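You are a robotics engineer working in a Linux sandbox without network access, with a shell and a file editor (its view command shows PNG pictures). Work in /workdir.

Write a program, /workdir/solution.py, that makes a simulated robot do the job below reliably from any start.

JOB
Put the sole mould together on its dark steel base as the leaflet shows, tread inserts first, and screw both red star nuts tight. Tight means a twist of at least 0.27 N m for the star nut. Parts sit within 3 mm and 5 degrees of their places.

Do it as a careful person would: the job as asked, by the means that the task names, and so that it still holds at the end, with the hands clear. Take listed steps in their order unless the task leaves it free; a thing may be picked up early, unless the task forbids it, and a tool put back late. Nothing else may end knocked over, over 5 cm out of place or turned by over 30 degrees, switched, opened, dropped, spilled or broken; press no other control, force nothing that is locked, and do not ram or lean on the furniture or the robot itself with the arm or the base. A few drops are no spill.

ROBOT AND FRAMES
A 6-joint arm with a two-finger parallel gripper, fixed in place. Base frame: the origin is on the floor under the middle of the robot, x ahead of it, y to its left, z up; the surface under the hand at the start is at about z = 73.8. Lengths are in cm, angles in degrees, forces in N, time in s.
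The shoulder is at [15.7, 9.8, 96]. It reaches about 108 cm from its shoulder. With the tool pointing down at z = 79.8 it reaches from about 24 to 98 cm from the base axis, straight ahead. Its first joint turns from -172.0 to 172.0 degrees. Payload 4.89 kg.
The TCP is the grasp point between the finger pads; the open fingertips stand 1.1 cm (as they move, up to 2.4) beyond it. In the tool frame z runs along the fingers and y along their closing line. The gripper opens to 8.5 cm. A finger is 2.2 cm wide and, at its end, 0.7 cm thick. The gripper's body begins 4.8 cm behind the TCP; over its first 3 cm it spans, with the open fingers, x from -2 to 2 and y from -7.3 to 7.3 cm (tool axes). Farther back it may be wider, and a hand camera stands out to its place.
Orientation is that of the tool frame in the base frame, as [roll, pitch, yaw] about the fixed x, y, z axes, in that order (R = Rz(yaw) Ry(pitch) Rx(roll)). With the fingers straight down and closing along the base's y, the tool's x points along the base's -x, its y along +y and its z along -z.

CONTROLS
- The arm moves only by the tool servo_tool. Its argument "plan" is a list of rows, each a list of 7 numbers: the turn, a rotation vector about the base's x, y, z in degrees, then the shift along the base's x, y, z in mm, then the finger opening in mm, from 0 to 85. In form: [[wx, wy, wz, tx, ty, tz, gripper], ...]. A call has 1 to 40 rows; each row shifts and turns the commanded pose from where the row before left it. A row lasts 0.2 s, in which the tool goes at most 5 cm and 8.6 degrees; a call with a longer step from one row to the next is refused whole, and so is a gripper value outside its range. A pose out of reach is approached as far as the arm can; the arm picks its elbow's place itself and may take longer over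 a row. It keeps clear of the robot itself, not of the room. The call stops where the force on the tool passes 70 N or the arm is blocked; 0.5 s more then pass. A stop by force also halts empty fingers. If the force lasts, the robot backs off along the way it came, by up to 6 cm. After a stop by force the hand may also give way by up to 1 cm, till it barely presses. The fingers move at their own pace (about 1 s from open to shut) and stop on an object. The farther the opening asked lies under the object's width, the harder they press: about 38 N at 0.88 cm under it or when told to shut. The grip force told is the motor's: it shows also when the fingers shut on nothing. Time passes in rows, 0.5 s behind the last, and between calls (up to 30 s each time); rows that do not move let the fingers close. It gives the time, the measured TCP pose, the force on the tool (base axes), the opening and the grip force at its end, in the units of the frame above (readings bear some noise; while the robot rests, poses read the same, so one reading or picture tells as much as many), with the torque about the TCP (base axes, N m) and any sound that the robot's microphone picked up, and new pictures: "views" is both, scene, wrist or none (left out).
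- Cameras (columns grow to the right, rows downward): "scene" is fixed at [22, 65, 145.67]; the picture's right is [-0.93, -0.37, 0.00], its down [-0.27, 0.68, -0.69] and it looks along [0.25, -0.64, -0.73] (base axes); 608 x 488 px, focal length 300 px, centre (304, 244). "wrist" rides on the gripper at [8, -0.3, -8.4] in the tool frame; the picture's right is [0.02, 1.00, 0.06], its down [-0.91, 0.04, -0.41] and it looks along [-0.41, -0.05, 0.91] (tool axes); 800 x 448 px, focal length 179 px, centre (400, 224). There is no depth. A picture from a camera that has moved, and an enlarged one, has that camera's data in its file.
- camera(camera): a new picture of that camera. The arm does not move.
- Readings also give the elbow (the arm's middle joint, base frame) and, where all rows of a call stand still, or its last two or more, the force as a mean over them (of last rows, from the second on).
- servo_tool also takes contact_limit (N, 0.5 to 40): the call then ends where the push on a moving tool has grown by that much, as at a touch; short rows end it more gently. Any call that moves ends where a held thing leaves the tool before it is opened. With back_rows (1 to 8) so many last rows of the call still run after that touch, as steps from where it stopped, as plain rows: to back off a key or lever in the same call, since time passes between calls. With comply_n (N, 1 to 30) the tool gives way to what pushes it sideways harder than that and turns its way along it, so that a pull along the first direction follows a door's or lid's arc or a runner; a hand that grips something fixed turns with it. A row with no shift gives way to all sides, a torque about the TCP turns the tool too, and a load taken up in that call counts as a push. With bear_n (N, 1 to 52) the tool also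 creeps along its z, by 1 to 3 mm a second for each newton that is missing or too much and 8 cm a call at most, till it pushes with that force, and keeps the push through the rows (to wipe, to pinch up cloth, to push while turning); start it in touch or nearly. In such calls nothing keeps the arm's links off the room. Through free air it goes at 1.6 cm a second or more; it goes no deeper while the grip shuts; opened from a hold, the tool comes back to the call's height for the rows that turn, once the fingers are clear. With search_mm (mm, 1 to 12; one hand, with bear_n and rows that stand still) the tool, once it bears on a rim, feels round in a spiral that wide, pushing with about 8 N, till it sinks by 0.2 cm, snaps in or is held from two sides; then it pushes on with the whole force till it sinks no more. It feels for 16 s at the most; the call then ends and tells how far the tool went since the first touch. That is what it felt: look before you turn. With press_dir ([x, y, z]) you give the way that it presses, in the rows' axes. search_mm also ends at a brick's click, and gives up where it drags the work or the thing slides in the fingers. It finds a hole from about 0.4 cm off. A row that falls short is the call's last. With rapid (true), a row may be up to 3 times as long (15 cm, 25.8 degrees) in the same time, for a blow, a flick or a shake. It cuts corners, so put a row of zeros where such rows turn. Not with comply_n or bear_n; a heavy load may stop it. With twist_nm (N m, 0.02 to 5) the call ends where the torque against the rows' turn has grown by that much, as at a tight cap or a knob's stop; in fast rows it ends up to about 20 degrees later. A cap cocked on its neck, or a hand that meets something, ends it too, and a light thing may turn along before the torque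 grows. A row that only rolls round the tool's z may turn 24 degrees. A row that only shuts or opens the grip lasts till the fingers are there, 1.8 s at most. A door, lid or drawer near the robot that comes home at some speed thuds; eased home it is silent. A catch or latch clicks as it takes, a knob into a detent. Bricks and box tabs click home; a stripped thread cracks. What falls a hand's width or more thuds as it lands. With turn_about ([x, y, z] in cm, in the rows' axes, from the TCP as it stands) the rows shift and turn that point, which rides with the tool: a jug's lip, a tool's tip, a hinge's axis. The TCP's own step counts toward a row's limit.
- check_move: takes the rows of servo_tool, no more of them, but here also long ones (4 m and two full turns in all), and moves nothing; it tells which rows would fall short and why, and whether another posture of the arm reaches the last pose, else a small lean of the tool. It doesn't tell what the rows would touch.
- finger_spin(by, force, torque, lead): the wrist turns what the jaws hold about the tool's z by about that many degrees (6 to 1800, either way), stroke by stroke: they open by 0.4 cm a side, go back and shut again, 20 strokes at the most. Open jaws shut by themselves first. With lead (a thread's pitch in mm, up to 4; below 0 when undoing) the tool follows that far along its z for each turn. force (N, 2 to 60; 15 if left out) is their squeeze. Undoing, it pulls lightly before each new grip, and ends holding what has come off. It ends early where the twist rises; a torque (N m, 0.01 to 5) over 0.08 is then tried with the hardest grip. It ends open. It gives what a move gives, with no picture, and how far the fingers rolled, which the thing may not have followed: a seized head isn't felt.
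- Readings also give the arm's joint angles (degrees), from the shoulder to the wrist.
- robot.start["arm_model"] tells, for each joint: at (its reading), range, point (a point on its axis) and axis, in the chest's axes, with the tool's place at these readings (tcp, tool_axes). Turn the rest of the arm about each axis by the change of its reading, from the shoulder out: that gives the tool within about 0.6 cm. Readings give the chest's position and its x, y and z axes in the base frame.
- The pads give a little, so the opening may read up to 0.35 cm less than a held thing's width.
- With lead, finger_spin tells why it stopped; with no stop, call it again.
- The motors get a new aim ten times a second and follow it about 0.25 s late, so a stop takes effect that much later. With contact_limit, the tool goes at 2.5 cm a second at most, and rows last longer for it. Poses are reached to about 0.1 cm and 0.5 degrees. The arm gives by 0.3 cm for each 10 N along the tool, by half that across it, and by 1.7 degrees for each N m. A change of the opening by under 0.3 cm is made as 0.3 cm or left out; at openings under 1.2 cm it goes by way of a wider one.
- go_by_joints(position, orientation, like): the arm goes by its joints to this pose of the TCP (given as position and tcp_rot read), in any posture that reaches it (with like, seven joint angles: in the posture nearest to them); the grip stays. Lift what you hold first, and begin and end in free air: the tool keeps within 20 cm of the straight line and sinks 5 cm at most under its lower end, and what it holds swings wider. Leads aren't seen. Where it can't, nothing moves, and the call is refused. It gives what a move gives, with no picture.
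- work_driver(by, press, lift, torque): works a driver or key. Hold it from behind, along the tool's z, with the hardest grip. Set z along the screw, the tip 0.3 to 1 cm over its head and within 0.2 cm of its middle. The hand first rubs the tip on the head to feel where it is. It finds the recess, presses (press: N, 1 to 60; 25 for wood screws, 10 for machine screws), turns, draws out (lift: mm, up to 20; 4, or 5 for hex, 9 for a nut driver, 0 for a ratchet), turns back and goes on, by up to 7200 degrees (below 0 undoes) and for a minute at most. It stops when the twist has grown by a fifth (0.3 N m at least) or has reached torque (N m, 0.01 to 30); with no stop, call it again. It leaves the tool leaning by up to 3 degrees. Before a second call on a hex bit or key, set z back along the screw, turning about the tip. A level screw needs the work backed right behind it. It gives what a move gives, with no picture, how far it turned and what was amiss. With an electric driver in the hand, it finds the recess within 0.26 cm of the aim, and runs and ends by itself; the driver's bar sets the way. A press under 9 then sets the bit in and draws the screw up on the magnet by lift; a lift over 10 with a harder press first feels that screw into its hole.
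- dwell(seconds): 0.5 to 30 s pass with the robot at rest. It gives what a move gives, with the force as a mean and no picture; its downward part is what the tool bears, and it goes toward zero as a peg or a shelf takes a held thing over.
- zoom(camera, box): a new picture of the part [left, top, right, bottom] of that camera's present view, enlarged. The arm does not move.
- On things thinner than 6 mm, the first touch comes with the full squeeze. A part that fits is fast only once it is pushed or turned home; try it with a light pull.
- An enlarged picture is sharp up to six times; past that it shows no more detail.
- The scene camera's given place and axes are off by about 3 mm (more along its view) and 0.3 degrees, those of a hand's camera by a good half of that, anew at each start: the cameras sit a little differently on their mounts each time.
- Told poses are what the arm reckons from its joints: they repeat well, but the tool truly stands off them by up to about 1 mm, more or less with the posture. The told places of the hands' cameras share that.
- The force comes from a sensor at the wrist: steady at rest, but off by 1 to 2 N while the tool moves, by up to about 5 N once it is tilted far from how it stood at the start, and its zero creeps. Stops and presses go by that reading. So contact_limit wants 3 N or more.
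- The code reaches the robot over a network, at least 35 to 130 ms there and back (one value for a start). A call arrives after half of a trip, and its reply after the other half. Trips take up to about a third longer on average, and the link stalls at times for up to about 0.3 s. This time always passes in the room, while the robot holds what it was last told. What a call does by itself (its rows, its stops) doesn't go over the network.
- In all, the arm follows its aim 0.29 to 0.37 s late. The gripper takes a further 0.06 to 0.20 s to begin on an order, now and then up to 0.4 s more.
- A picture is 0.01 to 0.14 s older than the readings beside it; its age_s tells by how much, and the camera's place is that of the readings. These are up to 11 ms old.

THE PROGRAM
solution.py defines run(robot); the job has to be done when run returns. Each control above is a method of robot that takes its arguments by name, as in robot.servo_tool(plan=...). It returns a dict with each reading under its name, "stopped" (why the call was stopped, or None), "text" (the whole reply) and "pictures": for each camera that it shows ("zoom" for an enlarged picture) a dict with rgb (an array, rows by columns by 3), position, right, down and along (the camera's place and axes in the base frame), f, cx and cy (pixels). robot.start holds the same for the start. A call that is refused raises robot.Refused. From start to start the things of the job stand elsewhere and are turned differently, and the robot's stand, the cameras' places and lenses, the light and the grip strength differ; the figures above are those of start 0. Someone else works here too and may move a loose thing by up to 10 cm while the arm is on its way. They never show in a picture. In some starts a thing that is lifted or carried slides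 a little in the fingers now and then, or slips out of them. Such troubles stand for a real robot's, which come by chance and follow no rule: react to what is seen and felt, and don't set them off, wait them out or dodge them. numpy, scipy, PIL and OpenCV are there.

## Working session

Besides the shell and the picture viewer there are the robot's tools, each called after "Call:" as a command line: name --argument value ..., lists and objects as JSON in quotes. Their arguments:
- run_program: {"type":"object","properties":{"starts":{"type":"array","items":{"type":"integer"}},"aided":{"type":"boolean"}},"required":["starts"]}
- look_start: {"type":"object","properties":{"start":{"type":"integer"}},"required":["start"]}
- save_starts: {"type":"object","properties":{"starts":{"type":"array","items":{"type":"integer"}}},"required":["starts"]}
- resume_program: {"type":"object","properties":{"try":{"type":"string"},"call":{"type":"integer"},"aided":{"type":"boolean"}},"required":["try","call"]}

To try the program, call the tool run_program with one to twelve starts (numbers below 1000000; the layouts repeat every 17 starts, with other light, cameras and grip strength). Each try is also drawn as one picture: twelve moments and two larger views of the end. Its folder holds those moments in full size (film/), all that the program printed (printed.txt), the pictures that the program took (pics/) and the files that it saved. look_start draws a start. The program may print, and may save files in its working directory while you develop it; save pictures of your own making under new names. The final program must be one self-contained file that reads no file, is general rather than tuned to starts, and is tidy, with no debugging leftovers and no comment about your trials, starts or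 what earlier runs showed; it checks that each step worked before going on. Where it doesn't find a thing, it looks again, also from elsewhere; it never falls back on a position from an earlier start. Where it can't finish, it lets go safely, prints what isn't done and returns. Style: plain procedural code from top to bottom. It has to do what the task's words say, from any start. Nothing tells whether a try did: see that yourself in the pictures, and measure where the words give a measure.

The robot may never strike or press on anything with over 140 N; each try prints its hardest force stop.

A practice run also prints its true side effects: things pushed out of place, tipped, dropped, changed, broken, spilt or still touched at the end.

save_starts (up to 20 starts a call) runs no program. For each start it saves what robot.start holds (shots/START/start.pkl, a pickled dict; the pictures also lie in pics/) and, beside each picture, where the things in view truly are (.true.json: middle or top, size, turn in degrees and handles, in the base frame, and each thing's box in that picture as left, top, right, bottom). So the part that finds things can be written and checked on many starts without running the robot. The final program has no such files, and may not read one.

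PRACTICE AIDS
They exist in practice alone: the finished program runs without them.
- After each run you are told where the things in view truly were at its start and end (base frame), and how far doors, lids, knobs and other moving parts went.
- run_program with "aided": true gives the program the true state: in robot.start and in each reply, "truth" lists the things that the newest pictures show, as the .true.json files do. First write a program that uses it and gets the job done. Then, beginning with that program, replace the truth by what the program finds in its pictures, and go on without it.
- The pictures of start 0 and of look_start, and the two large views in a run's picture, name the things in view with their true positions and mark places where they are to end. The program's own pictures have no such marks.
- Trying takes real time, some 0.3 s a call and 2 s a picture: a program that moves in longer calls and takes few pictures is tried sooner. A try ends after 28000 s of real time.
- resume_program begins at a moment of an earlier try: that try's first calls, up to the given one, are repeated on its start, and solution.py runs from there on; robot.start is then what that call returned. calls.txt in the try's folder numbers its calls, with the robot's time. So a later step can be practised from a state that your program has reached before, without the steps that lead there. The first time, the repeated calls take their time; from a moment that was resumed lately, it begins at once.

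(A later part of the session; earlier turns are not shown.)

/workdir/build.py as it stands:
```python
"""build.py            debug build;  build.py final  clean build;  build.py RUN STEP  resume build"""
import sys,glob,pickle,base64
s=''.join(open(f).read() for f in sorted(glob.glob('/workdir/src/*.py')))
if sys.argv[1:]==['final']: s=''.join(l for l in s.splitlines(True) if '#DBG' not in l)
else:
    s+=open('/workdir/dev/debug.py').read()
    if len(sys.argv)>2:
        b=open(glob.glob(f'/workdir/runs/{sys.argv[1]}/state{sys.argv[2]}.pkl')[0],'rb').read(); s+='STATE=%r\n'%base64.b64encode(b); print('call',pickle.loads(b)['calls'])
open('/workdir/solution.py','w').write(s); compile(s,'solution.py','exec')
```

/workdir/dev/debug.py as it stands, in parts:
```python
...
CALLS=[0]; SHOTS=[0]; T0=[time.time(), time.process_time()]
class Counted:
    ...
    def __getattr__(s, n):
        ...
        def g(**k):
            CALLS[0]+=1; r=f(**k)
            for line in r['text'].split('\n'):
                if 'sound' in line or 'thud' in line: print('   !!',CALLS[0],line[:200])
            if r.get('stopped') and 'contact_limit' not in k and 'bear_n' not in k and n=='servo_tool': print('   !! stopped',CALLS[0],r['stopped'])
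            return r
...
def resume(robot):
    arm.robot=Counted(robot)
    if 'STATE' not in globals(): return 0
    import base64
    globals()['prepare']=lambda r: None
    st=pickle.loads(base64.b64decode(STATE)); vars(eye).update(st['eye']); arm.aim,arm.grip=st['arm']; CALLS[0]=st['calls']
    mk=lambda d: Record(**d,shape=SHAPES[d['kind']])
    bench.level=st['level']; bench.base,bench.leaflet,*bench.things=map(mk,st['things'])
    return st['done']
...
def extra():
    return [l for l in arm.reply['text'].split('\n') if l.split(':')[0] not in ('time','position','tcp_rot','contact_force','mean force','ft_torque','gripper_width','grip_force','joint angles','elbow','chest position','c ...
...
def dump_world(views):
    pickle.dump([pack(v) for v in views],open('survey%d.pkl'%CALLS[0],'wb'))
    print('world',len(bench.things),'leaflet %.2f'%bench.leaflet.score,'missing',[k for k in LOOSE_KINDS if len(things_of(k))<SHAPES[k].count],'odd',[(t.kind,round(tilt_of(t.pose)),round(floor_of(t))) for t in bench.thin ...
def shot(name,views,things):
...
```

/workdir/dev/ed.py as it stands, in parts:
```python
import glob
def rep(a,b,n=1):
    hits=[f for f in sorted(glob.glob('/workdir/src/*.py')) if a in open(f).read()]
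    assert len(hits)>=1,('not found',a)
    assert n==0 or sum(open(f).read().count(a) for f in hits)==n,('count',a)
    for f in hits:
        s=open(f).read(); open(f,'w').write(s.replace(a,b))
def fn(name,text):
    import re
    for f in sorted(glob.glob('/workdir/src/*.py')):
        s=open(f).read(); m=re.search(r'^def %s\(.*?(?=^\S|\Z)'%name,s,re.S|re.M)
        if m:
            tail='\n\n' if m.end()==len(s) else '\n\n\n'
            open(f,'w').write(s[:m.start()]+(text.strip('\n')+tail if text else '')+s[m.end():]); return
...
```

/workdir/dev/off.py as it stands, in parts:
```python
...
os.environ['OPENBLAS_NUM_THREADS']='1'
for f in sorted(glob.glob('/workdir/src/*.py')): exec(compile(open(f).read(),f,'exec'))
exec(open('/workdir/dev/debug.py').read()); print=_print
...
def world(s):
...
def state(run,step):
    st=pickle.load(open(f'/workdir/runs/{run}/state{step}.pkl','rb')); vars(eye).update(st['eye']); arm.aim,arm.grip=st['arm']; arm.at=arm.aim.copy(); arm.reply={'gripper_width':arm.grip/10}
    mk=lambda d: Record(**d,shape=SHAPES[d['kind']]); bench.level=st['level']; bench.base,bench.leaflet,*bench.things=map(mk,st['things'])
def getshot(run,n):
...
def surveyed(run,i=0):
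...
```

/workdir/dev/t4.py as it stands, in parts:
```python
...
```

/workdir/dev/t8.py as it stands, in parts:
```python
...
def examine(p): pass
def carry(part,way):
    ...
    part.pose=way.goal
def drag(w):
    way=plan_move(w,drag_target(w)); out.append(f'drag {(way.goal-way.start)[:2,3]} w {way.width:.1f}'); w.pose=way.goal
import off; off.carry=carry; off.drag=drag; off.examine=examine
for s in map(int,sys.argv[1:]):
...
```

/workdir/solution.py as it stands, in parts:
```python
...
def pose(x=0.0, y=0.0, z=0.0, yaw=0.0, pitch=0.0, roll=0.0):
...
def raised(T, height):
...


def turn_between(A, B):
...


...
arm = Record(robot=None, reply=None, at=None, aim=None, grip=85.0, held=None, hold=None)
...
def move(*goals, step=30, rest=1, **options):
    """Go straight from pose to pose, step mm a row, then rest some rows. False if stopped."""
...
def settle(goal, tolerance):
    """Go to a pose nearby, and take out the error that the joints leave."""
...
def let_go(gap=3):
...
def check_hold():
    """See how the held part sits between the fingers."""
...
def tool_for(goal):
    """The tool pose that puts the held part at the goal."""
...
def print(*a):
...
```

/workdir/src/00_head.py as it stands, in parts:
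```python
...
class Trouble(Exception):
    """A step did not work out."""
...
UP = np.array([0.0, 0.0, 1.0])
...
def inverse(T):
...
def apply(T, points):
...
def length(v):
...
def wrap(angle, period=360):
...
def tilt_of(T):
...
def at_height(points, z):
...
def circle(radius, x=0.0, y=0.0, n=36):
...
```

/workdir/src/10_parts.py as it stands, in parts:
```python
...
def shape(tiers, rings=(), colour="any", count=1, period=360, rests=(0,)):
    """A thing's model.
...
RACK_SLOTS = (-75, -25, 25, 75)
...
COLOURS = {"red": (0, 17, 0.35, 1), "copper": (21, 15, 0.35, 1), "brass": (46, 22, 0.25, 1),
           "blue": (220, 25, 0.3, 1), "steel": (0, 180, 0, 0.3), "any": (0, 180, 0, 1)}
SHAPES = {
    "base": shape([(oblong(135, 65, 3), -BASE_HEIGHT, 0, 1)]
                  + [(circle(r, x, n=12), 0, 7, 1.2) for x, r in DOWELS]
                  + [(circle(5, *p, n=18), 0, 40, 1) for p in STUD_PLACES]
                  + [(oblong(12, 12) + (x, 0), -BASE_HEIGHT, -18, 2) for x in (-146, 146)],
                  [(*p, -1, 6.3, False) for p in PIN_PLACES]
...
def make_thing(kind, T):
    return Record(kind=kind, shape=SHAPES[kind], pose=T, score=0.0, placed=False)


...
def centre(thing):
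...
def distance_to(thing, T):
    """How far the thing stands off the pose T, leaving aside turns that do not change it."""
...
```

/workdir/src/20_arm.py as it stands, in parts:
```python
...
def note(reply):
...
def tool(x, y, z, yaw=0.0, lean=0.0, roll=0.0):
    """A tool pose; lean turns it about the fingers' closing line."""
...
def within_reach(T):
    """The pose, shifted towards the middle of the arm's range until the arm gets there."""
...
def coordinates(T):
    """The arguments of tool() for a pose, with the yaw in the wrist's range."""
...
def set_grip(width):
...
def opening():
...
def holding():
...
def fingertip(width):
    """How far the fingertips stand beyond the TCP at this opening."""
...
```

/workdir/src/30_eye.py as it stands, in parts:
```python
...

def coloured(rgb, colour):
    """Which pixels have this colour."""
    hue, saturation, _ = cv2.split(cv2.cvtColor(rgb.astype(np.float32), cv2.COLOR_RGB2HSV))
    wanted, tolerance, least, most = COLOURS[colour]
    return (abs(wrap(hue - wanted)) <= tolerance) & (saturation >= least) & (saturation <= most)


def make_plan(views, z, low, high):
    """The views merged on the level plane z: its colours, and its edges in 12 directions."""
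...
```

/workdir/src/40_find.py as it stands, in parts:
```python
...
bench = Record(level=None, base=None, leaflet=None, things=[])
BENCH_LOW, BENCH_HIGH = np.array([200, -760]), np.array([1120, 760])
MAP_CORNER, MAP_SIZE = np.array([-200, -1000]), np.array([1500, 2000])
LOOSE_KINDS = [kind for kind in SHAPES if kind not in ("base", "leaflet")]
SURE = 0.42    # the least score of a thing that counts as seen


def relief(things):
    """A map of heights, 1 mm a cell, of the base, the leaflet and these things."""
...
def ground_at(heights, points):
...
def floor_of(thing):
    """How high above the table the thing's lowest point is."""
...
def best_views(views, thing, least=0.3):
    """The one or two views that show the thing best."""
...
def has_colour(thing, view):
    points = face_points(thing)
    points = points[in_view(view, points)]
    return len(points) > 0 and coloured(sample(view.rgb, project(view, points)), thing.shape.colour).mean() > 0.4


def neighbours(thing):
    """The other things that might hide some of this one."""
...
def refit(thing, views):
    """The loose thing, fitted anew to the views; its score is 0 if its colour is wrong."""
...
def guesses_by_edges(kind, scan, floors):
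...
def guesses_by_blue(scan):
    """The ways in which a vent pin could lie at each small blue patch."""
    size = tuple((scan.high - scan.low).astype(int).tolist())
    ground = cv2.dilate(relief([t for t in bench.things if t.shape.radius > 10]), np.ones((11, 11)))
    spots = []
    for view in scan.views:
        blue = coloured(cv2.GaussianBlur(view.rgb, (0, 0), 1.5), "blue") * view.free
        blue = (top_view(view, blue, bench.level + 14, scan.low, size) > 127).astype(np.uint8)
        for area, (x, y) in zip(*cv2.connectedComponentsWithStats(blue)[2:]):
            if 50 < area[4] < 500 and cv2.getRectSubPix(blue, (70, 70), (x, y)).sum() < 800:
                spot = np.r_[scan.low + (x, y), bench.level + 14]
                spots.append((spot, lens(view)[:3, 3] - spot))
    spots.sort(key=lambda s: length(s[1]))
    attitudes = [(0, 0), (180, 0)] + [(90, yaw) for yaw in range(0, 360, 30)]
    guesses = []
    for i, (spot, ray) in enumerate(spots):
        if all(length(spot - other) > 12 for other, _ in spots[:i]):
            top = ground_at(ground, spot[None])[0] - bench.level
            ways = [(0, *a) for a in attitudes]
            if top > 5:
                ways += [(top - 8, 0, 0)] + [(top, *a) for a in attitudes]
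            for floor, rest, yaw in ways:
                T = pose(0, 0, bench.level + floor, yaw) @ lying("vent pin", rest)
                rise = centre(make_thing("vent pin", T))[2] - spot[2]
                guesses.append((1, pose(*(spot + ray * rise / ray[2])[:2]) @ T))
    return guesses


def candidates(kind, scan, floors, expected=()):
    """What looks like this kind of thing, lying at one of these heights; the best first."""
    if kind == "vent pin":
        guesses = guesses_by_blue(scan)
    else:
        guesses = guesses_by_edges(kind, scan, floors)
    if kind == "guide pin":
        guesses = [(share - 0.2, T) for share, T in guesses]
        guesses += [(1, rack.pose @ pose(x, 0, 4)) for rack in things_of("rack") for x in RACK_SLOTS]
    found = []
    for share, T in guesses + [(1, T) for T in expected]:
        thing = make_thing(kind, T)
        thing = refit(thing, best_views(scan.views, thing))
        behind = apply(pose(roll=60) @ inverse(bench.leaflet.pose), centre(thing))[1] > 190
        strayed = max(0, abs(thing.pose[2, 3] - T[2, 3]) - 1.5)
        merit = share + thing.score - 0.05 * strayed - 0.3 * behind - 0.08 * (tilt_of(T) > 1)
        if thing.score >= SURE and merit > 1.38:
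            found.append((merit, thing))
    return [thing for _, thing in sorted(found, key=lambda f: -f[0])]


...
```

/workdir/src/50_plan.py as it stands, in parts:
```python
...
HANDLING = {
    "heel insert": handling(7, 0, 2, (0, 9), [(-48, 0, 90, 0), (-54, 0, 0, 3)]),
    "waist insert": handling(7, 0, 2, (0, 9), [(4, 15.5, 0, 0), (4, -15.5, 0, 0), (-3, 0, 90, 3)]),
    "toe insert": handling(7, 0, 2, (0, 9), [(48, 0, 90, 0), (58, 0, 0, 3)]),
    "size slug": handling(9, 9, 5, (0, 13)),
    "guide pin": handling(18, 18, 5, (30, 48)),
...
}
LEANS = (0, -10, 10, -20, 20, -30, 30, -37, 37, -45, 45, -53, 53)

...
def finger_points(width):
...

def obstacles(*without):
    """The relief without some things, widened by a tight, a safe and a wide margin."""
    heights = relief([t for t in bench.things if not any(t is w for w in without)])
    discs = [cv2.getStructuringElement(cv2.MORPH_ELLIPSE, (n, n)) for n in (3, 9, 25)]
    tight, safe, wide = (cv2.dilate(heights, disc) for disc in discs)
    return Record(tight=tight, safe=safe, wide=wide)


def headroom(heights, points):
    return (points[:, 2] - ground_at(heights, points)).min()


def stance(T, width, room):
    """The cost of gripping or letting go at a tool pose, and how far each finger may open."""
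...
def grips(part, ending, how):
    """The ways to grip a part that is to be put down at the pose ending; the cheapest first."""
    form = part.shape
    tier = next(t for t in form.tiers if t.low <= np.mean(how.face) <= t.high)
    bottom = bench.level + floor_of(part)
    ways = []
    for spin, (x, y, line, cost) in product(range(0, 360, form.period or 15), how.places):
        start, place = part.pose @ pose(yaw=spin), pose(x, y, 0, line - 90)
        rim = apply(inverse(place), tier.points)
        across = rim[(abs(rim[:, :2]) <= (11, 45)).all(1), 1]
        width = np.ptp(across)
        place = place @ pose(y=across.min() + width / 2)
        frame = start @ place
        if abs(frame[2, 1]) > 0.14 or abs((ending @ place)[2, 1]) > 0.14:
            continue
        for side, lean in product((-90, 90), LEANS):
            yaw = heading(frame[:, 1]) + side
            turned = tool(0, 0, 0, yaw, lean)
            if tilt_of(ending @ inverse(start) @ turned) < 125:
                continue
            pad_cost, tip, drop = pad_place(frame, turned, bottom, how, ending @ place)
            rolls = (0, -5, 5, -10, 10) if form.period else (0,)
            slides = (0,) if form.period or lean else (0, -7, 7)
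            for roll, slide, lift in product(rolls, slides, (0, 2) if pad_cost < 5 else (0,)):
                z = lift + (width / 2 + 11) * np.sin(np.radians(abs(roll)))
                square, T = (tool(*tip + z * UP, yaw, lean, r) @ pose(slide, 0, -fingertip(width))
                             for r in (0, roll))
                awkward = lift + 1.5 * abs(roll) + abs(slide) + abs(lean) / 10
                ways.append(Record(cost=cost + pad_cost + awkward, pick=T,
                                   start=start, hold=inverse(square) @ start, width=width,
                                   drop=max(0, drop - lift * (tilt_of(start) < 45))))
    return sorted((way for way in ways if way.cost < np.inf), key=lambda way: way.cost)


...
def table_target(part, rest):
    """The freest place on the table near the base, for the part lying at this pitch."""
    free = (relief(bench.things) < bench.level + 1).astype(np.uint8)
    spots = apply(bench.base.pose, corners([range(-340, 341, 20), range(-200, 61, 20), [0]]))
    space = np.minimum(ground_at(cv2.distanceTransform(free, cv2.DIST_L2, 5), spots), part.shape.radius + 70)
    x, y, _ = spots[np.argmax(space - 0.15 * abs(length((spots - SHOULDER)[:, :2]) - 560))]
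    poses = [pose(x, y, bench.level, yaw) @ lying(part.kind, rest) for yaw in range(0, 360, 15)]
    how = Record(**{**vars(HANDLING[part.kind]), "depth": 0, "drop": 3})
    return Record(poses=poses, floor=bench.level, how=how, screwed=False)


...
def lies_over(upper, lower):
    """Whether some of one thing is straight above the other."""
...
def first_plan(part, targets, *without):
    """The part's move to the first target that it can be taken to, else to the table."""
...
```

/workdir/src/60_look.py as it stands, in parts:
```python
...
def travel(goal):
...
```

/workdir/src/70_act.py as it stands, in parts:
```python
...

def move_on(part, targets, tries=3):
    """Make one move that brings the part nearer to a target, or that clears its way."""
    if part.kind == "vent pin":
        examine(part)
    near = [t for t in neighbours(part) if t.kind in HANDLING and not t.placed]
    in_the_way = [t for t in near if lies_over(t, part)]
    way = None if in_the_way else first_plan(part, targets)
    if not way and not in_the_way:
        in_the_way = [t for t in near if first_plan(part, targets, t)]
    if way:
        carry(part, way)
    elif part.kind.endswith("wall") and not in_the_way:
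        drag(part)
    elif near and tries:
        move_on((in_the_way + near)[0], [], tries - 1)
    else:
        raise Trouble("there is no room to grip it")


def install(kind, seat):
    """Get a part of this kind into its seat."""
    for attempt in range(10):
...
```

View /workdir/pics/a.png

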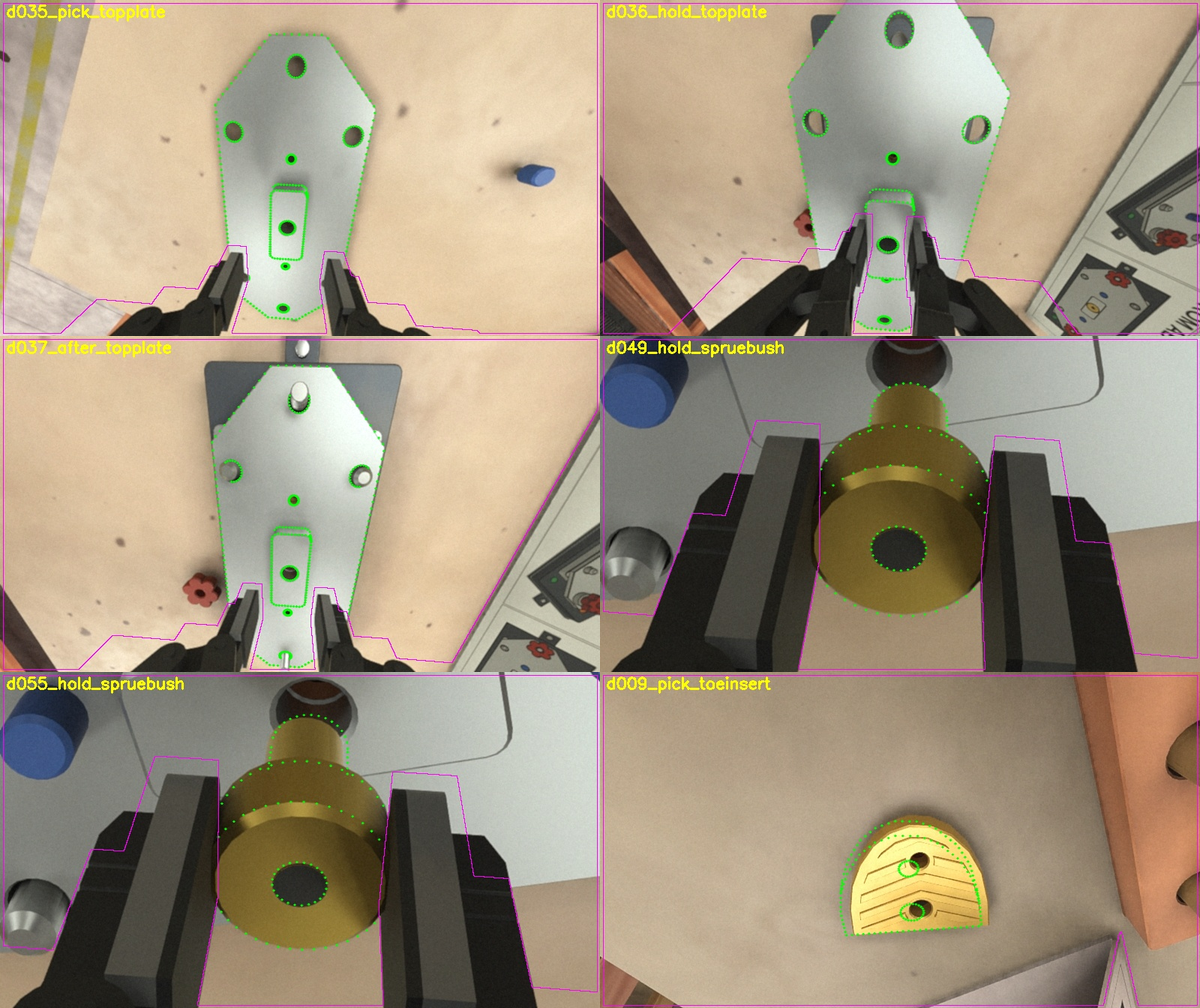

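```bash
cd /workdir/runs && for s in 23 25; do grep -A9 "^sprue bush" 015_start$s/log.txt | grep "hold\|down\|search" | cut -c1-170; done; grep -h -B7 "  search" 015_start2[356]/log.txt | grep -v "^  [^ds]" | cut -c1-120 | grep -A2 "^[gsvcwho]" | head -30; grep -A40 "step 18" 015_start25/log.txt | cut -c1-200;  grep "spin" 015_start23/log.txt | cut -c1-200; sed -n '644,650p' 015_start21/calls.txt | cut -c1-200; cd ..; python build.py 015_start21 13
```

```text
  hold 0.94 [-0.75 -0.29  0.31] [-0.05 -1.49 -0.  ] 23.9
  down [0.37 0.42 0.39] drop 0.1 [0.3, -0.5, 2.6] [0.08, 0.1, 0.0] None 741.3
  hold 0.87 [0.09 0.12 0.11] [ 0.05 -0.56  0.  ] 24.2
  down [-0.53  0.11  1.  ] drop 0.6 [-1.6, 0.0, 5.3] [0.06, -0.07, 0.01] None 535.3
== step 18 calls 411 real 783 cpu 43
  spin -0.7523870656435747 969.9 58.4 [0.01, 0.12, 0.01] ['fingers rolled: 302.0', 'strokes: 4', 'stopped: the twist at the wrist rose to the torque asked for']
  after 0.89 [ 0.22 -0.06  0.  ] [-0.   -0.   11.28]
  spin -0.9526832706596906 1014.5 58.099999999999994 [-0.02, 0.12, 0.01] ['fingers rolled: 271.0', 'strokes: 4', 'stopped: the twist at the wrist rose to the torque asked for']
  after 0.92 [ 0.15 -0.11  0.  ] [-0.  -0.  34.8]
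  spin 0.48570328184166556 1042.3 58.099999999999994 [0.0, 0.06, 0.01] ['fingers rolled: 0.0', 'strokes: 2', 'stopped: the twist at the wrist rose to the torque asked for']
  after 0.93 [0.17 0.05 0.  ] [-0.   -0.   11.64]
The mould is assembled and both star nuts are tight.
END calls 441 real 924 cpu 44
  spin -2.9999999999998863 911.9 54.0 [0.1, 0.14, -0.01] ['fingers rolled: 1050.0', 'strokes: 7']
  spin -1.2000000000000455 965.5 54.0 [0.08, 0.09, 0.0] ['fingers rolled: 630.0', 'strokes: 5']
  spin -2.0 1076.2 54.0 [0.09, 0.01, -0.02] ['fingers rolled: 1070.0', 'strokes: 7']
  spin -1.3999999999999773 1129.9 54.0 [0.11, 0.06, -0.01] ['fingers rolled: 610.0', 'strokes: 5']
  spin -0.140719910324151 1183.7 58.0 [0.19, -0.01, 0.0] ['fingers rolled: 362.0', 'strokes: 5', 'stopped: the twist at the wrist rose to the torque asked for']
  spin -0.7974452636245815 1227.0 58.4 [0.17, -0.05, 0.0] ['fingers rolled: 255.0', 'strokes: 4', 'stopped: the twist at the wrist rose to the torque asked for']
  spin 0.29384005551366954 1253.5 58.0 [0.11, 0.0, 0.0] ['fingers rolled: 0.0', 'strokes: 2', 'stopped: the twist at the wrist rose to the torque asked for']
644 1321.5 s servo_tool
645 1322.4 s servo_tool
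646 1323.4 s servo_tool
647 1325.5 s servo_tool
648 1342.8 s servo_tool
649 1344.2 s servo_tool
650 1346.2 s servo_tool
call 325
```

```bash
cd /workdir && python - <<'E'
s=open('dev/debug.py').read()
s=s.replace("            CALLS[0]+=1; r=f(**k)","            assert time.time()-T0[0]<1900,'debug time limit'\n            CALLS[0]+=1; r=f(**k)").replace("    arm.robot=Counted(robot)\n","    arm.robot=Counted(robot); T0[0]=time.time()\n")
open('dev/debug.py','w').write(s)
E
python build.py 015_start21 13; cat >> solution.py <<'E'
class End(Exception): pass
def insert(way):
    check_hold(); arm.hold=way.hold; goal=tool_for(way.goal); settle(raised(goal,24.5),.3)
    for i in range(30):
        t=time.time(); move(raised(arm.aim,-1.2),rest=2); f=arm.reply['contact_force']
        _print((arm.aim-goal)[2,3].round(1),(arm.at-goal)[:3,3],turn_between(goal,arm.at),f,arm.reply['ft_torque'],round(time.time()-t,1))
        if f[2]>40 or (arm.at-goal)[2,3]<0: break
    check_hold(); raise End
run0=run
def run(r):
    try: run0(r)
    except End: pass
E
```

```text
call 325
```

Call:
resume_program --try "015_start21" --call 325

```text
start 21: the program ran to its end; ended at 591 s after 47 calls; force stops 0; side effects: wj mould sprue is still touched; picture: runs/016_start21/film.png
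truly, at the start (base frame, cm): toe tread insert middle [48.3, 1.2, 74.5], turned 52.0 degrees; waist tread insert middle [79.0, 39.2, 74.5], turned -7.0 degrees; heel tread insert middle [71.0, 35.1, 74.5], turned -5.0 degrees; copper size slug middle [58.1, -33.0, 74.7], turned 99.0 degrees; green dotted mould wall middle [72.1, -19.8, 74.8], turned -88.0 degrees; orange dotted mould wall middle [43.9, 9.9, 74.8], turned -5.0 degrees; mould top plate middle [38.2, -46.0, 75.3], turned -61.0 degrees; guide pin middle [78.0, 20.5, 77.0], turned 173.0 degrees; vent pin middle [73.3, 21.9, 75.1], turned -1.0 degrees; sprue bush middle [56.8, 29.5, 75.7], turned -158.0 degrees; clamp collar middle [67.8, 8.7, 74.5], turned -88.0 degrees; guide pin middle [76.1, -38.7, 77.0], turned 173.0 degrees; guide pin middle [75.6, -43.6, 77.0], turned 173.0 degrees; vent pin middle [70.2, -21.4, 76.5], turned 76.0 degrees; clamp collar middle [67.0, 15.1, 74.5], turned 134.0 degrees; star nut middle [52.4, 16.9, 75.1], turned -103.0 degrees
truly, at the end (base frame, cm): green dotted mould wall middle [56.7, -11.7, 77.2], turned -96.0 degrees; mould top plate middle [59.6, -12.1, 79.1], turned -97.0 degrees; guide pin middle [56.0, -4.6, 77.2], turned 143.0 degrees; guide pin middle [64.8, -5.7, 77.2], turned 143.0 degrees; vent pin middle [59.0, -17.2, 78.9], turned -83.0 degrees; sprue bush middle [59.7, -12.1, 81.0], turned 167.0 degrees; clamp collar middle [67.8, 8.7, 74.5], turned -88.0 degrees; guide pin middle [63.2, -19.6, 77.2], turned 173.0 degrees; guide pin middle [54.4, -18.5, 77.2], turned 173.0 degrees; vent pin middle [60.2, -6.9, 78.9], turned 24.0 degrees; clamp collar middle [67.0, 15.1, 74.5], turned 134.0 degrees; star nut middle [52.4, 16.9, 75.1], turned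 -103.0 degrees; star nut middle [49.5, -16.5, 75.1], turned -141.0 degrees; mould leaflet middle [90.8, -15.7, 87.4], turned -97.0 degrees
[ 0.36  0.85 21.83] [ 0.28 -0.11  0.  ] [-0.3, -0.3, -0.2] [0.05, -0.04, 0.01] 0.9
21.2 [ 0.36  0.75 21.03] [ 0.28 -0.11  0.  ] [-0.6, -0.6, 0.3] [0.01, -0.1, 0.01] 2.9
20.0 [ 0.36  0.75 21.03] [ 0.28 -0.11  0.  ] [-0.9, -0.2, 3.1] [0.03, -0.06, 0.0] 4.9
18.8 [ 0.36  0.75 21.03] [ 0.28 -0.11  0.  ] [-1.7, 0.2, 5.5] [0.03, -0.09, -0.01] 4.8
17.6 [ 0.36  0.75 21.03] [ 0.37 -0.15  0.  ] [-2.0, 0.5, 8.2] [0.04, -0.04, 0.0] 5.9
16.4 [ 0.46  0.75 21.03] [ 0.37 -0.15  0.  ] [-2.5, 0.8, 10.2] [0.05, 0.0, 0.0] 6.2
15.2 [ 0.56  0.45 20.73] [ 0.37 -0.15  0.  ] [-3.1, 0.4, 14.4] [0.08, 0.01, 0.0] 5.9
14.0 [ 0.76  0.15 18.63] [ 0.24 -0.2   0.  ] [-1.9, 0.9, 11.7] [0.0, -0.03, 0.01] 6.4
12.8 [ 0.66  0.05 18.63] [ 0.3  -0.33  0.  ] [-1.0, 2.3, 14.4] [0.03, -0.01, 0.01] 6.7
11.6 [ 0.66  0.05 18.63] [ 0.39 -0.37  0.  ] [-1.7, 2.4, 17.0] [0.1, -0.03, -0.01] 6.7
10.4 [ 0.66  0.05 18.53] [ 0.39 -0.37  0.1 ] [-2.1, 2.8, 19.4] [0.09, 0.0, 0.01] 6.4
9.2 [ 0.86 -0.05 17.73] [ 0.39 -0.37  0.1 ] [-2.1, 2.6, 20.4] [0.11, 0.06, 0.01] 6.1
8.0 [ 0.96  0.25 16.53] [ 0.02 -0.22  0.  ] [-1.5, 0.7, 20.8] [-0.03, 0.08, 0.01] 5.8
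6.8 [ 0.96  0.05 16.53] [ 0.15 -0.17  0.  ] [-1.7, 3.0, 21.9] [0.02, 0.15, 0.01] 6.5
5.6 [ 0.96  0.15 16.53] [ 0.02 -0.22  0.  ] [-2.9, 1.3, 26.4] [0.01, 0.14, 0.0] 6.4
4.4 [ 1.06  0.15 16.53] [ 0.02 -0.22  0.  ] [-3.4, 1.5, 29.0] [-0.01, 0.17, 0.0] 6.0
3.2 [ 1.06  0.15 16.43] [ 0.02 -0.22  0.  ] [-3.8, 1.7, 30.8] [-0.02, 0.16, 0.0] 6.9
2.0 [ 1.06  0.05 15.13] [-0.07 -0.19  0.  ] [-4.1, 1.2, 31.2] [0.05, 0.16, 0.01] 7.0
0.8 [ 1.26 -0.15 14.33] [-0.07 -0.19  0.  ] [-4.3, 1.2, 31.5] [0.03, 0.14, 0.0] 6.5
-0.4 [ 1.26 -0.15 14.13] [ 0.02 -0.22  0.  ] [-4.8, 1.5, 33.4] [0.04, 0.12, 0.01] 6.3
-1.6 [ 1.36 -0.25 14.03] [ 0.02 -0.22  0.  ] [-5.0, 1.5, 35.7] [0.07, 0.14, -0.02] 5.9
-2.8 [ 1.96 -0.55 12.73] [-0.05 -0.41 -0.1 ] [-3.7, 1.0, 36.2] [0.02, 0.08, -0.04] 5.7
-4.0 [ 2.26 -0.65  8.83] [-0.09 -0.5  -0.1 ] [-1.1, -0.4, 29.2] [-0.06, -0.02, -0.07] 5.1
-5.2 [ 2.46 -0.85  7.53] [-0.09 -0.5  -0.1 ] [-1.4, -0.7, 28.4] [0.0, -0.04, -0.06] 5.0
-6.4 [ 2.56 -0.65  5.83] [-0.09 -0.5  -0.1 ] [-1.3, -0.6, 28.5] [0.0, 0.01, -0.06] 4.9
-7.6 [ 2.56 -0.75  5.23] [-0.18 -0.46 -0.1 ] [-1.4, -0.8, 28.8] [0.01, 0.0, -0.06] 5.0
-8.8 [ 2.66 -0.65  3.73] [-0.18 -0.46 -0.1 ] [-0.9, -0.8, 28.7] [-0.01, 0.05, -0.06] 4.8
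-10.0 [ 2.56 -0.65  3.03] [-0.18 -0.46 -0.1 ] [-1.2, -0.8, 28.5] [-0.01, 0.03, -0.06] 4.8
-11.2 [ 2.76 -0.75  1.53] [-0.18 -0.46 -0.1 ] [-1.1, -1.0, 28.6] [0.0, -0.01, -0.05] 5.0
```

```bash
cd /workdir && python build.py 015_start21 13; cat >> solution.py <<'E'
class End(Exception): pass
def insert(way):
    check_hold(); arm.hold=way.hold; goal=tool_for(way.goal)
    def say(n): print(n,(arm.aim-goal)[2,3].round(1),(arm.at-goal)[:3,3],turn_between(goal,arm.at).round(1),arm.reply['contact_force'],arm.reply['ft_torque'],round(time.time()-T0[0]))
    for dx,dy,yaw in ((0,0,0),(.8,-.4,0),(-.8,0,0),(0,-1,0),(0.3,-.2,11),(0.3,-.2,22),(0.3,-.2,45)):
        settle(pose(dx,dy,24.5)@goal@pose(yaw=yaw),.2); say('over')
        move(raised(arm.aim,-12),step=1,contact_limit=4); say(' down')
        move(raised(goal,25),step=4)
    settle(pose(0.3,-.2,24.5)@goal,.2)
    for i in range(8):
        move(raised(arm.aim,-3.3)@pose(yaw=25*(-1)**i),step=1,rest=1); say('twist')
    let_go(); raise End
run0=run
def run(r):
    try: run0(r)
    except End: pass
E
```

```text
call 325
```

Call:
resume_program --try "015_start21" --call 325

```text
start 21: the program ran to its end; ended at 633 s after 73 calls; force stops 0; side effects: none; picture: runs/017_start21/film.png
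truly, at the start (base frame, cm): toe tread insert middle [48.3, 1.2, 74.5], turned 52.0 degrees; waist tread insert middle [79.0, 39.2, 74.5], turned -7.0 degrees; heel tread insert middle [71.0, 35.1, 74.5], turned -5.0 degrees; copper size slug middle [58.1, -33.0, 74.7], turned 99.0 degrees; green dotted mould wall middle [72.1, -19.8, 74.8], turned -88.0 degrees; orange dotted mould wall middle [43.9, 9.9, 74.8], turned -5.0 degrees; mould top plate middle [38.2, -46.0, 75.3], turned -61.0 degrees; guide pin middle [78.0, 20.5, 77.0], turned 173.0 degrees; vent pin middle [73.3, 21.9, 75.1], turned -1.0 degrees; sprue bush middle [56.8, 29.5, 75.7], turned -158.0 degrees; clamp collar middle [67.8, 8.7, 74.5], turned -88.0 degrees; guide pin middle [76.1, -38.7, 77.0], turned 173.0 degrees; guide pin middle [75.6, -43.6, 77.0], turned 173.0 degrees; vent pin middle [70.2, -21.4, 76.5], turned 76.0 degrees; clamp collar middle [67.0, 15.1, 74.5], turned 134.0 degrees; star nut middle [52.4, 16.9, 75.1], turned -103.0 degrees
truly, at the end (base frame, cm): green dotted mould wall middle [56.8, -11.7, 77.2], turned -96.0 degrees; mould top plate middle [59.7, -12.1, 79.1], turned -96.0 degrees; guide pin middle [56.0, -4.6, 77.2], turned 141.0 degrees; guide pin middle [64.8, -5.7, 77.2], turned 143.0 degrees; vent pin middle [59.1, -17.2, 78.9], turned -82.0 degrees; sprue bush middle [59.7, -12.1, 79.9], turned 165.0 degrees; clamp collar middle [67.8, 8.7, 74.5], turned -88.0 degrees; guide pin middle [63.2, -19.6, 77.2], turned 173.0 degrees; guide pin middle [54.4, -18.5, 77.2], turned 173.0 degrees; vent pin middle [60.2, -6.9, 78.9], turned 24.0 degrees; clamp collar middle [67.0, 15.1, 74.5], turned 134.0 degrees; star nut middle [52.4, 16.9, 75.1], turned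 -103.0 degrees; star nut middle [49.5, -16.5, 75.1], turned -141.0 degrees; mould leaflet middle [90.8, -15.7, 87.4], turned -97.0 degrees
```

```bash
cd /workdir && tail -n +7 runs/017_start21/log.txt
```

```text
  hold 0.9 [-0.6   0.13  0.24] [-0.11 -1.54 -0.  ] 23.7
over 25.0 [-0.34  0.75 24.93] [ 0.3 -0.   0. ] [-0.3, 0.3, -0.6] [-0.03, -0.04, 0.01] 17
 down 19.7 [-0.04  0.55 19.73] [ 0.3 -0.   0. ] [0.2, 0.3, 0.9] [-0.06, 0.0, 0.01] 20
over 24.5 [ 0.76 -0.15 24.53] [-0.3 -0.1 -0. ] [-0.3, 0.0, 0.1] [-0.01, -0.04, -0.01] 26
 down 19.9 [ 0.96 -0.15 19.93] [-0.2 -0.   0. ] [0.0, -0.2, 0.5] [0.0, 0.01, 0.01] 32
over 24.6 [-0.24  0.25 23.83] [-0.3 -0.1 -0. ] [-0.2, 0.3, -0.1] [-0.05, -0.03, 0.0] 38
 down 19.7 [ 0.16 -0.05 19.73] [-0.2 -0.1  0. ] [-0.7, 0.0, 0.2] [0.01, -0.09, 0.0] 43
over 24.6 [-0.24 -0.65 24.73] [0.1 0.3 0. ] [-0.4, 0.3, -0.3] [-0.03, -0.05, 0.0] 49
 down 19.8 [-0.34 -0.75 19.83] [0.1 0.3 0. ] [0.0, 0.1, 0.4] [0.01, -0.02, 0.01] 54
over 24.8 [ 0.36 -0.35 24.93] [  0.2  -0.1 -10.9] [0.4, 0.0, -0.3] [0.0, 0.06, -0.01] 61
 down 17.5 [ 0.36 -0.15 17.53] [  0.2  -0.1 -10.9] [-0.2, -0.3, 0.5] [0.04, -0.04, 0.02] 67
over 24.7 [ 0.26 -0.35 24.33] [  0.   -0.1 -21.6] [-0.3, 0.0, -0.4] [0.01, -0.04, 0.0] 72
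 down 12.7 [ 0.56 -0.15 12.93] [ -0.    0.1 -22. ] [0.2, -0.1, 0.1] [0.03, 0.03, 0.01] 77
over 24.3 [ 0.56  0.05 25.03] [ -0.1   0.2 -44.8] [-0.3, 0.2, -0.2] [-0.02, -0.06, 0.0] 84
 down 12.3 [ 0.66  0.25 12.63] [ -0.1   0.2 -44.8] [-0.2, 0.0, 0.2] [0.01, -0.03, 0.01] 87
twist 21.2 [-0.04  0.45 21.33] [ -0.    0.1 -24.9] [0.1, -0.1, 0.0] [0.02, 0.01, 0.01] 95
twist 17.9 [-0.04  0.55 18.93] [-0.1  0.1 -0.2] [0.2, -0.2, 2.6] [-0.01, 0.0, -0.03] 98
twist 14.6 [-0.34 -0.05 14.93] [  0.    0.2 -24.7] [-0.1, 0.0, -0.1] [0.01, -0.02, 0.01] 102
twist 11.3 [ 0.36 -0.25 13.63] [-0.1  0.   0. ] [-0.1, 0.5, 4.8] [-0.04, 0.06, -0.14] 107
twist 8.0 [ 0.26 -0.05  8.73] [ -0.    0.1 -24.7] [0.0, 0.4, 0.4] [-0.06, 0.01, 0.01] 112
twist 4.7 [ 0.16 -0.55  7.23] [-0.1  0.2 -0.1] [-1.1, 0.4, 5.3] [-0.04, 0.03, -0.19] 117
twist 1.4 [0.56 0.25 2.33] [ -0.3   0.2 -25.1] [0.2, 0.1, 0.1] [-0.02, 0.03, 0.02] 123
twist -1.9 [ 0.36 -0.15  1.23] [-0.3  0.1 -0.2] [-1.2, 0.9, 5.5] [-0.02, 0.05, -0.18] 130
```

```bash
cd /workdir/dev
python - <<'E'
from ed import *
fn('coloured','''
def coloured(rgb, colour):
    """Which pixels have this colour; glare turns brass and copper pale."""
    hue, saturation, value = cv2.split(cv2.cvtColor(rgb.astype(np.float32), cv2.COLOR_RGB2HSV))
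    wanted, tolerance, least, most = COLOURS[colour]
    glare = (value > 243) & (hue < 90) & (colour in ("brass", "copper"))
    return (abs(wrap(hue - wanted)) <= tolerance) & (saturation >= least) & (saturation <= most) | glare
''')
rep('score=0.0, placed=False)','score=0.0, placed=False, drags=0)')
rep('''LOOSE_KINDS = [kind for kind in SHAPES if kind not in ("base", "leaflet")]
SURE = 0.42    # the least score of a thing that counts as seen
''','''LARGE_KINDS = ["top plate", "rack", "orange wall", "green wall", "heel insert", "waist insert", "toe insert"]
SMALL_KINDS = ["star nut", "collar", "sprue bush", "size slug", "vent pin", "guide pin"]
SEEN = 0.45    # the least score of a thing that counts as seen
SURE = 0.8     # below this score, a better match is still looked for
''')
import glob,re
for f in glob.glob('/workdir/src/*.py'):
    s=open(f).read(); s=re.sub(r'(>=|<) SURE',r'\1 SEEN',s); open(f,'w').write(s)
rep('''    ground = relief([t for t in bench.things if t.score >= SEEN and t.shape.radius > form.radius])
''','''    ground = relief([t for t in things_of(*LARGE_KINDS) if t.shape.radius > 0.8 * form.radius and t.kind != kind])
''')
rep('relief([t for t in bench.things if t.shape.radius > 10])','relief(things_of(*LARGE_KINDS, "star nut", "collar"))')
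fn('things_of','''
def things_of(*kinds):
    return [thing for thing in bench.things if thing.kind in kinds and thing.score >= SEEN]
''')
fn('candidates','''
def candidates(kind, scan, floors, expected=()):
    """What looks like this kind of thing, lying at one of these heights; the best first."""
    if kind == "vent pin":
        guesses = guesses_by_blue(scan)
    else:
        guesses = guesses_by_edges(kind, scan, floors)
    if kind == "guide pin":
        guesses = [(share - 0.2, T) for share, T in guesses]
        guesses += [(1, rack.pose @ pose(x, 0, 4)) for rack in things_of("rack") for x in RACK_SLOTS]
    found = []
    for share, T in guesses + [(1, T) for T in expected]:
        thing = make_thing(kind, T)
        thing = refit(thing, best_views(scan.views, thing))
        behind = apply(pose(roll=60) @ inverse(bench.leaflet.pose), centre(thing))[1] > 190
        strayed = max(0, abs(thing.pose[2, 3] - T[2, 3]) - 1.5)
        thing.score -= 0.7 * (1 - share) + 0.05 * strayed + 0.3 * behind + 0.08 * (tilt_of(T) > 1)
        found += [thing] * int(thing.score >= SEEN)
    return sorted(found, key=lambda thing: -thing.score)
''')
fn('review','''
def adopt(new):
    """Enter a thing that was found, unless better matches have taken its place or its kind."""
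    rivals = [t for t in things_of(*LARGE_KINDS, *SMALL_KINDS) if t.shape.radius < 3.2 * new.shape.radius
              and length((centre(new) - centre(t))[:2]) < min(25, new.shape.radius + 5)]
    kin = [t for t in things_of(new.kind) if not any(t is rival for rival in rivals)]
    if len(kin) == new.shape.count:
        rivals.append(min(kin, key=lambda t: t.score + t.placed))
    if any(t.placed or t.score > new.score - 0.03 for t in rivals):
        return
    for rival in rivals:
        rival.score = 0.0
    lost = [t for t in bench.things if t.kind == new.kind and t.score < SEEN]
    if lost:
        old = min(lost, key=lambda t: length(centre(t) - centre(new)))
        old.pose, old.score = new.pose, new.score
    else:
        bench.things.append(new)


def review(views, low, high):
    """Check the known things against new views, and search these for the doubtful ones."""
    for thing in bench.things:
        best = best_views(views, thing, 0.8)
        if best and not thing.placed and thing.score >= SEEN:
            again = refit(thing, best)
            thing.score = again.score
            thing.pose = again.pose if again.score >= SEEN else thing.pose
    scan = Record(views=views, low=low, high=high, plans={})
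    for floors, kinds in product(([0], [12, 24, 36, 46]), (LARGE_KINDS, SMALL_KINDS)):
        found = []
        for kind in kinds:
            if sum(t.placed or t.score >= SURE for t in things_of(kind)) < SHAPES[kind].count:
                lost = [t.pose for t in bench.things if t.kind == kind and t.score < SEEN]
                found += candidates(kind, scan, floors, lost)
        for new in sorted(found, key=lambda thing: -thing.score):
            adopt(new)
''')
rep('''            rolls = (0, -5, 5, -10, 10) if form.period else (0,)
            slides = (0,) if form.period or lean else (0, -7, 7)
            for roll, slide, lift in product(rolls, slides, (0, 2) if pad_cost < 5 else (0,)):
                z = lift + (width / 2 + 11) * np.sin(np.radians(abs(roll)))
                square, T = (tool(*tip + z * UP, yaw, lean, r) @ pose(slide, 0, -fingertip(width))
                             for r in (0, roll))
                awkward = lift + 1.5 * abs(roll) + abs(slide) + abs(lean) / 10
                ways.append(Record(cost=cost + pad_cost + awkward, pick=T,
                                   start=start, hold=inverse(square) @ start, width=width,
''','''            slides = (0,) if form.period or lean else (0, -7, 7)
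            for slide, lift in product(slides, (0, 2) if pad_cost < 5 else (0,)):
                T = tool(*tip + lift * UP, yaw, lean) @ pose(slide, 0, -fingertip(width))
                ways.append(Record(cost=cost + pad_cost + lift + abs(slide) + abs(lean) / 10, pick=T,
                                   start=start, hold=inverse(T) @ start, width=width,
''')
rep('across = rim[(abs(rim[:, :2]) <= (11, 45)).all(1), 1]','across = rim[abs(rim[:, 0]) <= 11, 1]')
fn('obstacles','''
def obstacles(*without):
    """The relief without some things, widened by a tight, a safe and a wide margin."""
    heights = relief([t for t in bench.things if not any(t is w for w in without)])
    discs = [cv2.getStructuringElement(cv2.MORPH_ELLIPSE, (n, n)) for n in (3, 9, 25)]
    tight, safe, wide = (cv2.dilate(heights, disc) for disc in discs)
    return Record(tight=tight, safe=safe, wide=wide)


def free_space(room):
    """A map of how far each place on the table is from the nearest obstacle."""
    return cv2.distanceTransform((room.tight < bench.level + 1).astype(np.uint8), cv2.DIST_L2, 5)
''')
rep('''    free = (relief(bench.things) < bench.level + 1).astype(np.uint8)
''','')
rep('ground_at(cv2.distanceTransform(free, cv2.DIST_L2, 5), spots)','ground_at(free_space(obstacles()), spots)')
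fn('drag_target','''
def plan_drag(part):
    """Where the shut fingers can press on a flat part, and the shift that frees it; or None."""
    room = obstacles(part)
    space, points = free_space(room), apply(part.pose, part.shape.points)
    shifts = []
    for shift in np.vstack([at_height(circle(r), 0) for r in (35, 70, 110)]):
        gaps = [ground_at(space, points + share * shift).min() for share in np.linspace(0, 1, 12)]
        if min(gaps[1:]) > min(gaps[0] - 0.5, 8) and gaps[-1] > 0:
            shifts.append((min(gaps[-1], 50) - 0.3 * length(centre(part) + shift - centre(bench.base)), shift))
    if not shifts:
        return None
    shift = max(shifts, key=lambda s: s[0])[1]
    for lean in LEANS:
        tip = pose(-11 * np.sign(-lean), 0, -fingertip(0))
        tools = [tool(*centre(part)[:2], points[:, 2].max(), yaw, lean) @ tip for yaw in range(0, 360, 15)]
        costs = [sum(stance(pose(*share * shift) @ T, 0, room)[0] for share in (0, 0.5, 1)) for T in tools]
        if min(costs) < np.inf:
            return tools[np.argmin(costs)], shift
    return None
''')
fn('bear','''
def bear(force, shift=(0, 0, 0), **options):
    """Push straight down with this force, and keep pushing through a shift."""
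    n = int(length(shift) / 6)
    plan = [[0, 0, 0, 0, 0, 0, arm.grip]] * 3 + [[0, 0, 0, *np.divide(shift, n or 1).tolist(), arm.grip]] * n
    note(arm.robot.servo_tool(plan=plan, bear_n=force, press_dir=[0, 0, -1], **options))
    arm.aim = arm.at.copy()
''')
fn('drag','''
def drag(part, press, shift):
    """Slide a flat part along the table under the shut fingers."""
    print('drag', part.kind, 't', arm.reply['time'], 'calls', CALLS[0], centre(part), coordinates(press), shift)  #DBG
    part.drags += 1
    travel(raised(press, 25))
    set_grip(0)
    part.score = 0.0
    move(raised(arm.aim, -30), step=4, contact_limit=5)
    if abs(arm.at[2, 3] - press[2, 3]) < 3:
        bear(20, shift)
        print('  dragged', (arm.at - press)[:3, 3], arm.reply['contact_force'], arm.reply['stopped'])  #DBG
        part.pose = pose(*shift) @ part.pose
    move(within_reach(raised(arm.aim, 40)), rest=3)
''')
fn('insert','''
def lower_to(height):
    """Lower the tool gently to this height. False if the held part sticks before that."""
    move(raised(arm.aim, height - 0.5 - arm.at[2, 3]), step=2, contact_limit=7)
    print('  down', arm.at[:2, 3], round(arm.at[2, 3] - height, 1), arm.reply['contact_force'], arm.reply['ft_torque'], str(arm.reply['stopped'])[:40], arm.reply['time'])  #DBG
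    if not holding():
        raise Trouble("it slipped out of the fingers")
    return arm.at[2, 3] < height + 1.5


def twist_in(height):
    """Turn a round part that sticks to and fro, until the tool gets down to this height."""
    axis, room = arm.aim @ arm.hold, obstacles(arm.held)
    for yaw in (25, -25, 45, -45):
        turned = axis @ pose(yaw=yaw) @ inverse(arm.hold)
        if stance(raised(turned, height - turned[2, 3]), opening(), room)[0] < np.inf:
            print('  twist', yaw)  #DBG
            move(raised(turned, arm.aim[2, 3] - turned[2, 3]), contact_limit=15)
            if lower_to(height):
                return True
    return False


def insert(way):
    """Lower the held part into its seat, or onto the table."""
    target, depth = way.target, way.target.how.depth
    for attempt in range(4):
        check_hold()
        goal = tool_for(way.goal)
        drop = max(way.drop, target.floor + 1 - apply(goal, finger_points(round(way.width)))[:, 2].min())
        askew = tilt_of(arm.hold) < 177 or abs(arm.hold[0, 3]) > 1.8
        if drop > target.how.drop + 2 or tilt_of(goal) < 120 or target.screwed and askew:
            raise Trouble("it has shifted too far in the fingers")
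        rim, end = goal[2, 3] + depth, goal[2, 3] + drop
        settle(raised(goal, max(depth, drop) + 2.5), 0.3)
        print('  over', goal[:2, 3], (arm.at - goal)[:3, 3], turn_between(goal, arm.at), 'drop', round(drop, 1), arm.reply['contact_force'], arm.reply['time'])  #DBG
        if lower_to(end):
            return
        if arm.at[2, 3] > rim - 0.7 or target.screwed or attempt:
            bear(10, search_mm=2)
            print('  search', (arm.at - goal)[:3, 3], arm.reply['contact_force'], arm.reply['ft_torque'], arm.reply['time'], extra())  #DBG
            if target.screwed or lower_to(end):
                return
        if not arm.held.shape.period and arm.at[2, 3] < rim and twist_in(end):
            return
        move(raised(arm.aim, rim + 10 - arm.at[2, 3]), step=6, rest=3)
    raise Trouble("it does not go into its seat")
''')
fn('move_on','''
def move_on(part, targets, tries=3):
    """Make one move that brings the part nearer to a target, or that clears its way."""
    if part.kind == "vent pin" or tilt_of(part.pose) > 2 or floor_of(part) > 6 or part.score < 0.65:
        examine(part)
    near = [t for t in neighbours(part) if t.kind in HANDLING and not t.placed]
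    in_the_way = [t for t in near if lies_over(t, part)]
    if not in_the_way:
        way = first_plan(part, targets)
        flat = part.kind in FLAT_KINDS and tilt_of(part.pose) < 3 and floor_of(part) < 3
        if flat and part.drags < 3 and (not way or tilt_of(way.pick) < 168 or way.gap < 3):
            slide = plan_drag(part)
            if slide:
                return drag(part, *slide)
        if way:
            return carry(part, way)
        in_the_way = [t for t in near if first_plan(part, targets, t)] + near
    if not in_the_way or not tries:
        raise Trouble("there is no room to grip it")
    return move_on(in_the_way[0], [], tries - 1)
''')
rep('''LEANS = (0,''','''FLAT_KINDS = ("heel insert", "waist insert", "toe insert", "orange wall", "green wall", "top plate", "collar")
LEANS = (0,''')
rep('''    if part.score < SEEN or distance_to(part, before.pose) > 4:''','''    if part.score < min(0.65, before.score - 0.15) or distance_to(part, before.pose) > 4:''')
s=open('debug.py').read().replace('LOOSE_KINDS','LARGE_KINDS+SMALL_KINDS').replace("Record(**d,shape","Record(**{'drags':0,**d},shape"); open('debug.py','w').write(s)
s=open('off.py').read().replace("Record(**d,shape","Record(**{'drags':0,**d},shape"); open('off.py','w').write(s)
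s=open('t4.py').read().replace('LOOSE_KINDS','LARGE_KINDS+SMALL_KINDS'); open('t4.py','w').write(s)
s=open('t8.py').read(); s=s[:s.index('def drag')]+'''def drag(w,press,shift):
    low=apply(press,finger_points(0)); low=low[low[:,2]<low[:,2].min()+.01].mean(0)-centre(w)
    out.append(f'drag {w.kind} {shift[:2].round()} lean {coordinates(press)[4]:.0f} {low.round()}'); w.pose=pose(*shift)@w.pose; w.drags+=1
'''+s[s.index('import off;'):]; open('t8.py','w').write(s)
E
cat > t16.py <<'E'
from off import *
for run in sys.argv[1:]:
    state(run,0); V=surveyed(run); old=bench.things; bench.things=[]; t0=time.time(); review(V,BENCH_LOW,BENCH_HIGH)
    print(run,round(time.time()-t0),len(bench.things),'low',[(t.kind,round(float(t.score),2)) for t in bench.things if t.score<.75],'changed',[(t.kind,centre(t).round().tolist(),round(tilt_of(t.pose))) for t in bench.things if min([distance_to(t,o.pose) for o in old if o.kind==t.kind],default=9)>3 and t.kind!='rack'])
E
(python t8.py 0 1 2 3 4 5 6 7 8 9 10 11 12 13 14 15 16 > /tmp/a.txt 2>&1 &) ; python t16.py 015_start2{0,1,3,5,6}; sleep 5; cat /tmp/a.txt
```

```text
015_start20 14 20 low [] changed []
015_start21 18 20 low [('rack', 0.7)] changed []
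015_start23 13 20 low [('vent pin', 0.71)] changed []
015_start25 14 20 low [] changed []
015_start26 14 20 low [] changed [('size slug', [658.0, 91.0, 743.0], 0), ('sprue bush', [698.0, 472.0, 763.0], 0)]
heel insert: there is no room to grip it; trying again
heel insert: there is no room to grip it; trying again
heel insert: there is no room to grip it; trying again
heel insert: there is no room to grip it; trying again
heel insert: there is no room to grip it; trying again
heel insert: there is no room to grip it; trying again
heel insert: there is no room to grip it; trying again
heel insert: there is no room to grip it; trying again
heel insert: there is no room to grip it; trying again
heel insert: there is no room to grip it; trying again
Traceback (most recent call last):
  File "/workdir/dev/t8.py", line 13, in <module>
    for kind,place in STEPS: install(kind,bench.base.pose@pose(*place))
                             ~~~~~~~^^^^^^^^^^^^^^^^^^^^^^^^^^^^^^^^^^^
  File "/workdir/src/70_act.py", line 223, in install
    raise Trouble(f"the {kind} could not be put in its seat")
off.Trouble: the heel insert could not be put in its seat
```

```bash
cd /workdir/dev && cat > t14.py <<'E'
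from off import *
world(0); part=things_of('heel insert')[0]; room=obstacles(part)
space, points = free_space(room), apply(part.pose, part.shape.points)
print(centre(part),ground_at(space,points).min(),apply(bench.leaflet.pose,[[-210,0,0],[-210,300,0]]))
for lean in LEANS:
    tip = pose(-11 * np.sign(-lean), 0, -fingertip(0))
    tools = [tool(*centre(part)[:2], points[:, 2].max(), yaw, lean) @ tip for yaw in range(0, 360, 15)]
    print(lean,round(apply(tools[0],finger_points(0))[:,2].min()-bench.level,1),[15*i for i,T in enumerate(tools) if stance(T,0,room)[0]<99])
E
python t14.py
```

```text
[941.17 258.02 741.75] 36.984497 [[ 836.97  209.43  742.4 ]
 [ 985.53  188.67 1002.21]]
0 8.7 []
-10 8.7 []
10 8.7 []
-20 8.7 []
20 8.7 []
-30 8.7 [300]
30 8.7 []
-37 8.7 []
37 8.7 []
-45 8.7 []
45 8.7 [120]
-53 8.7 []
53 8.7 []
```

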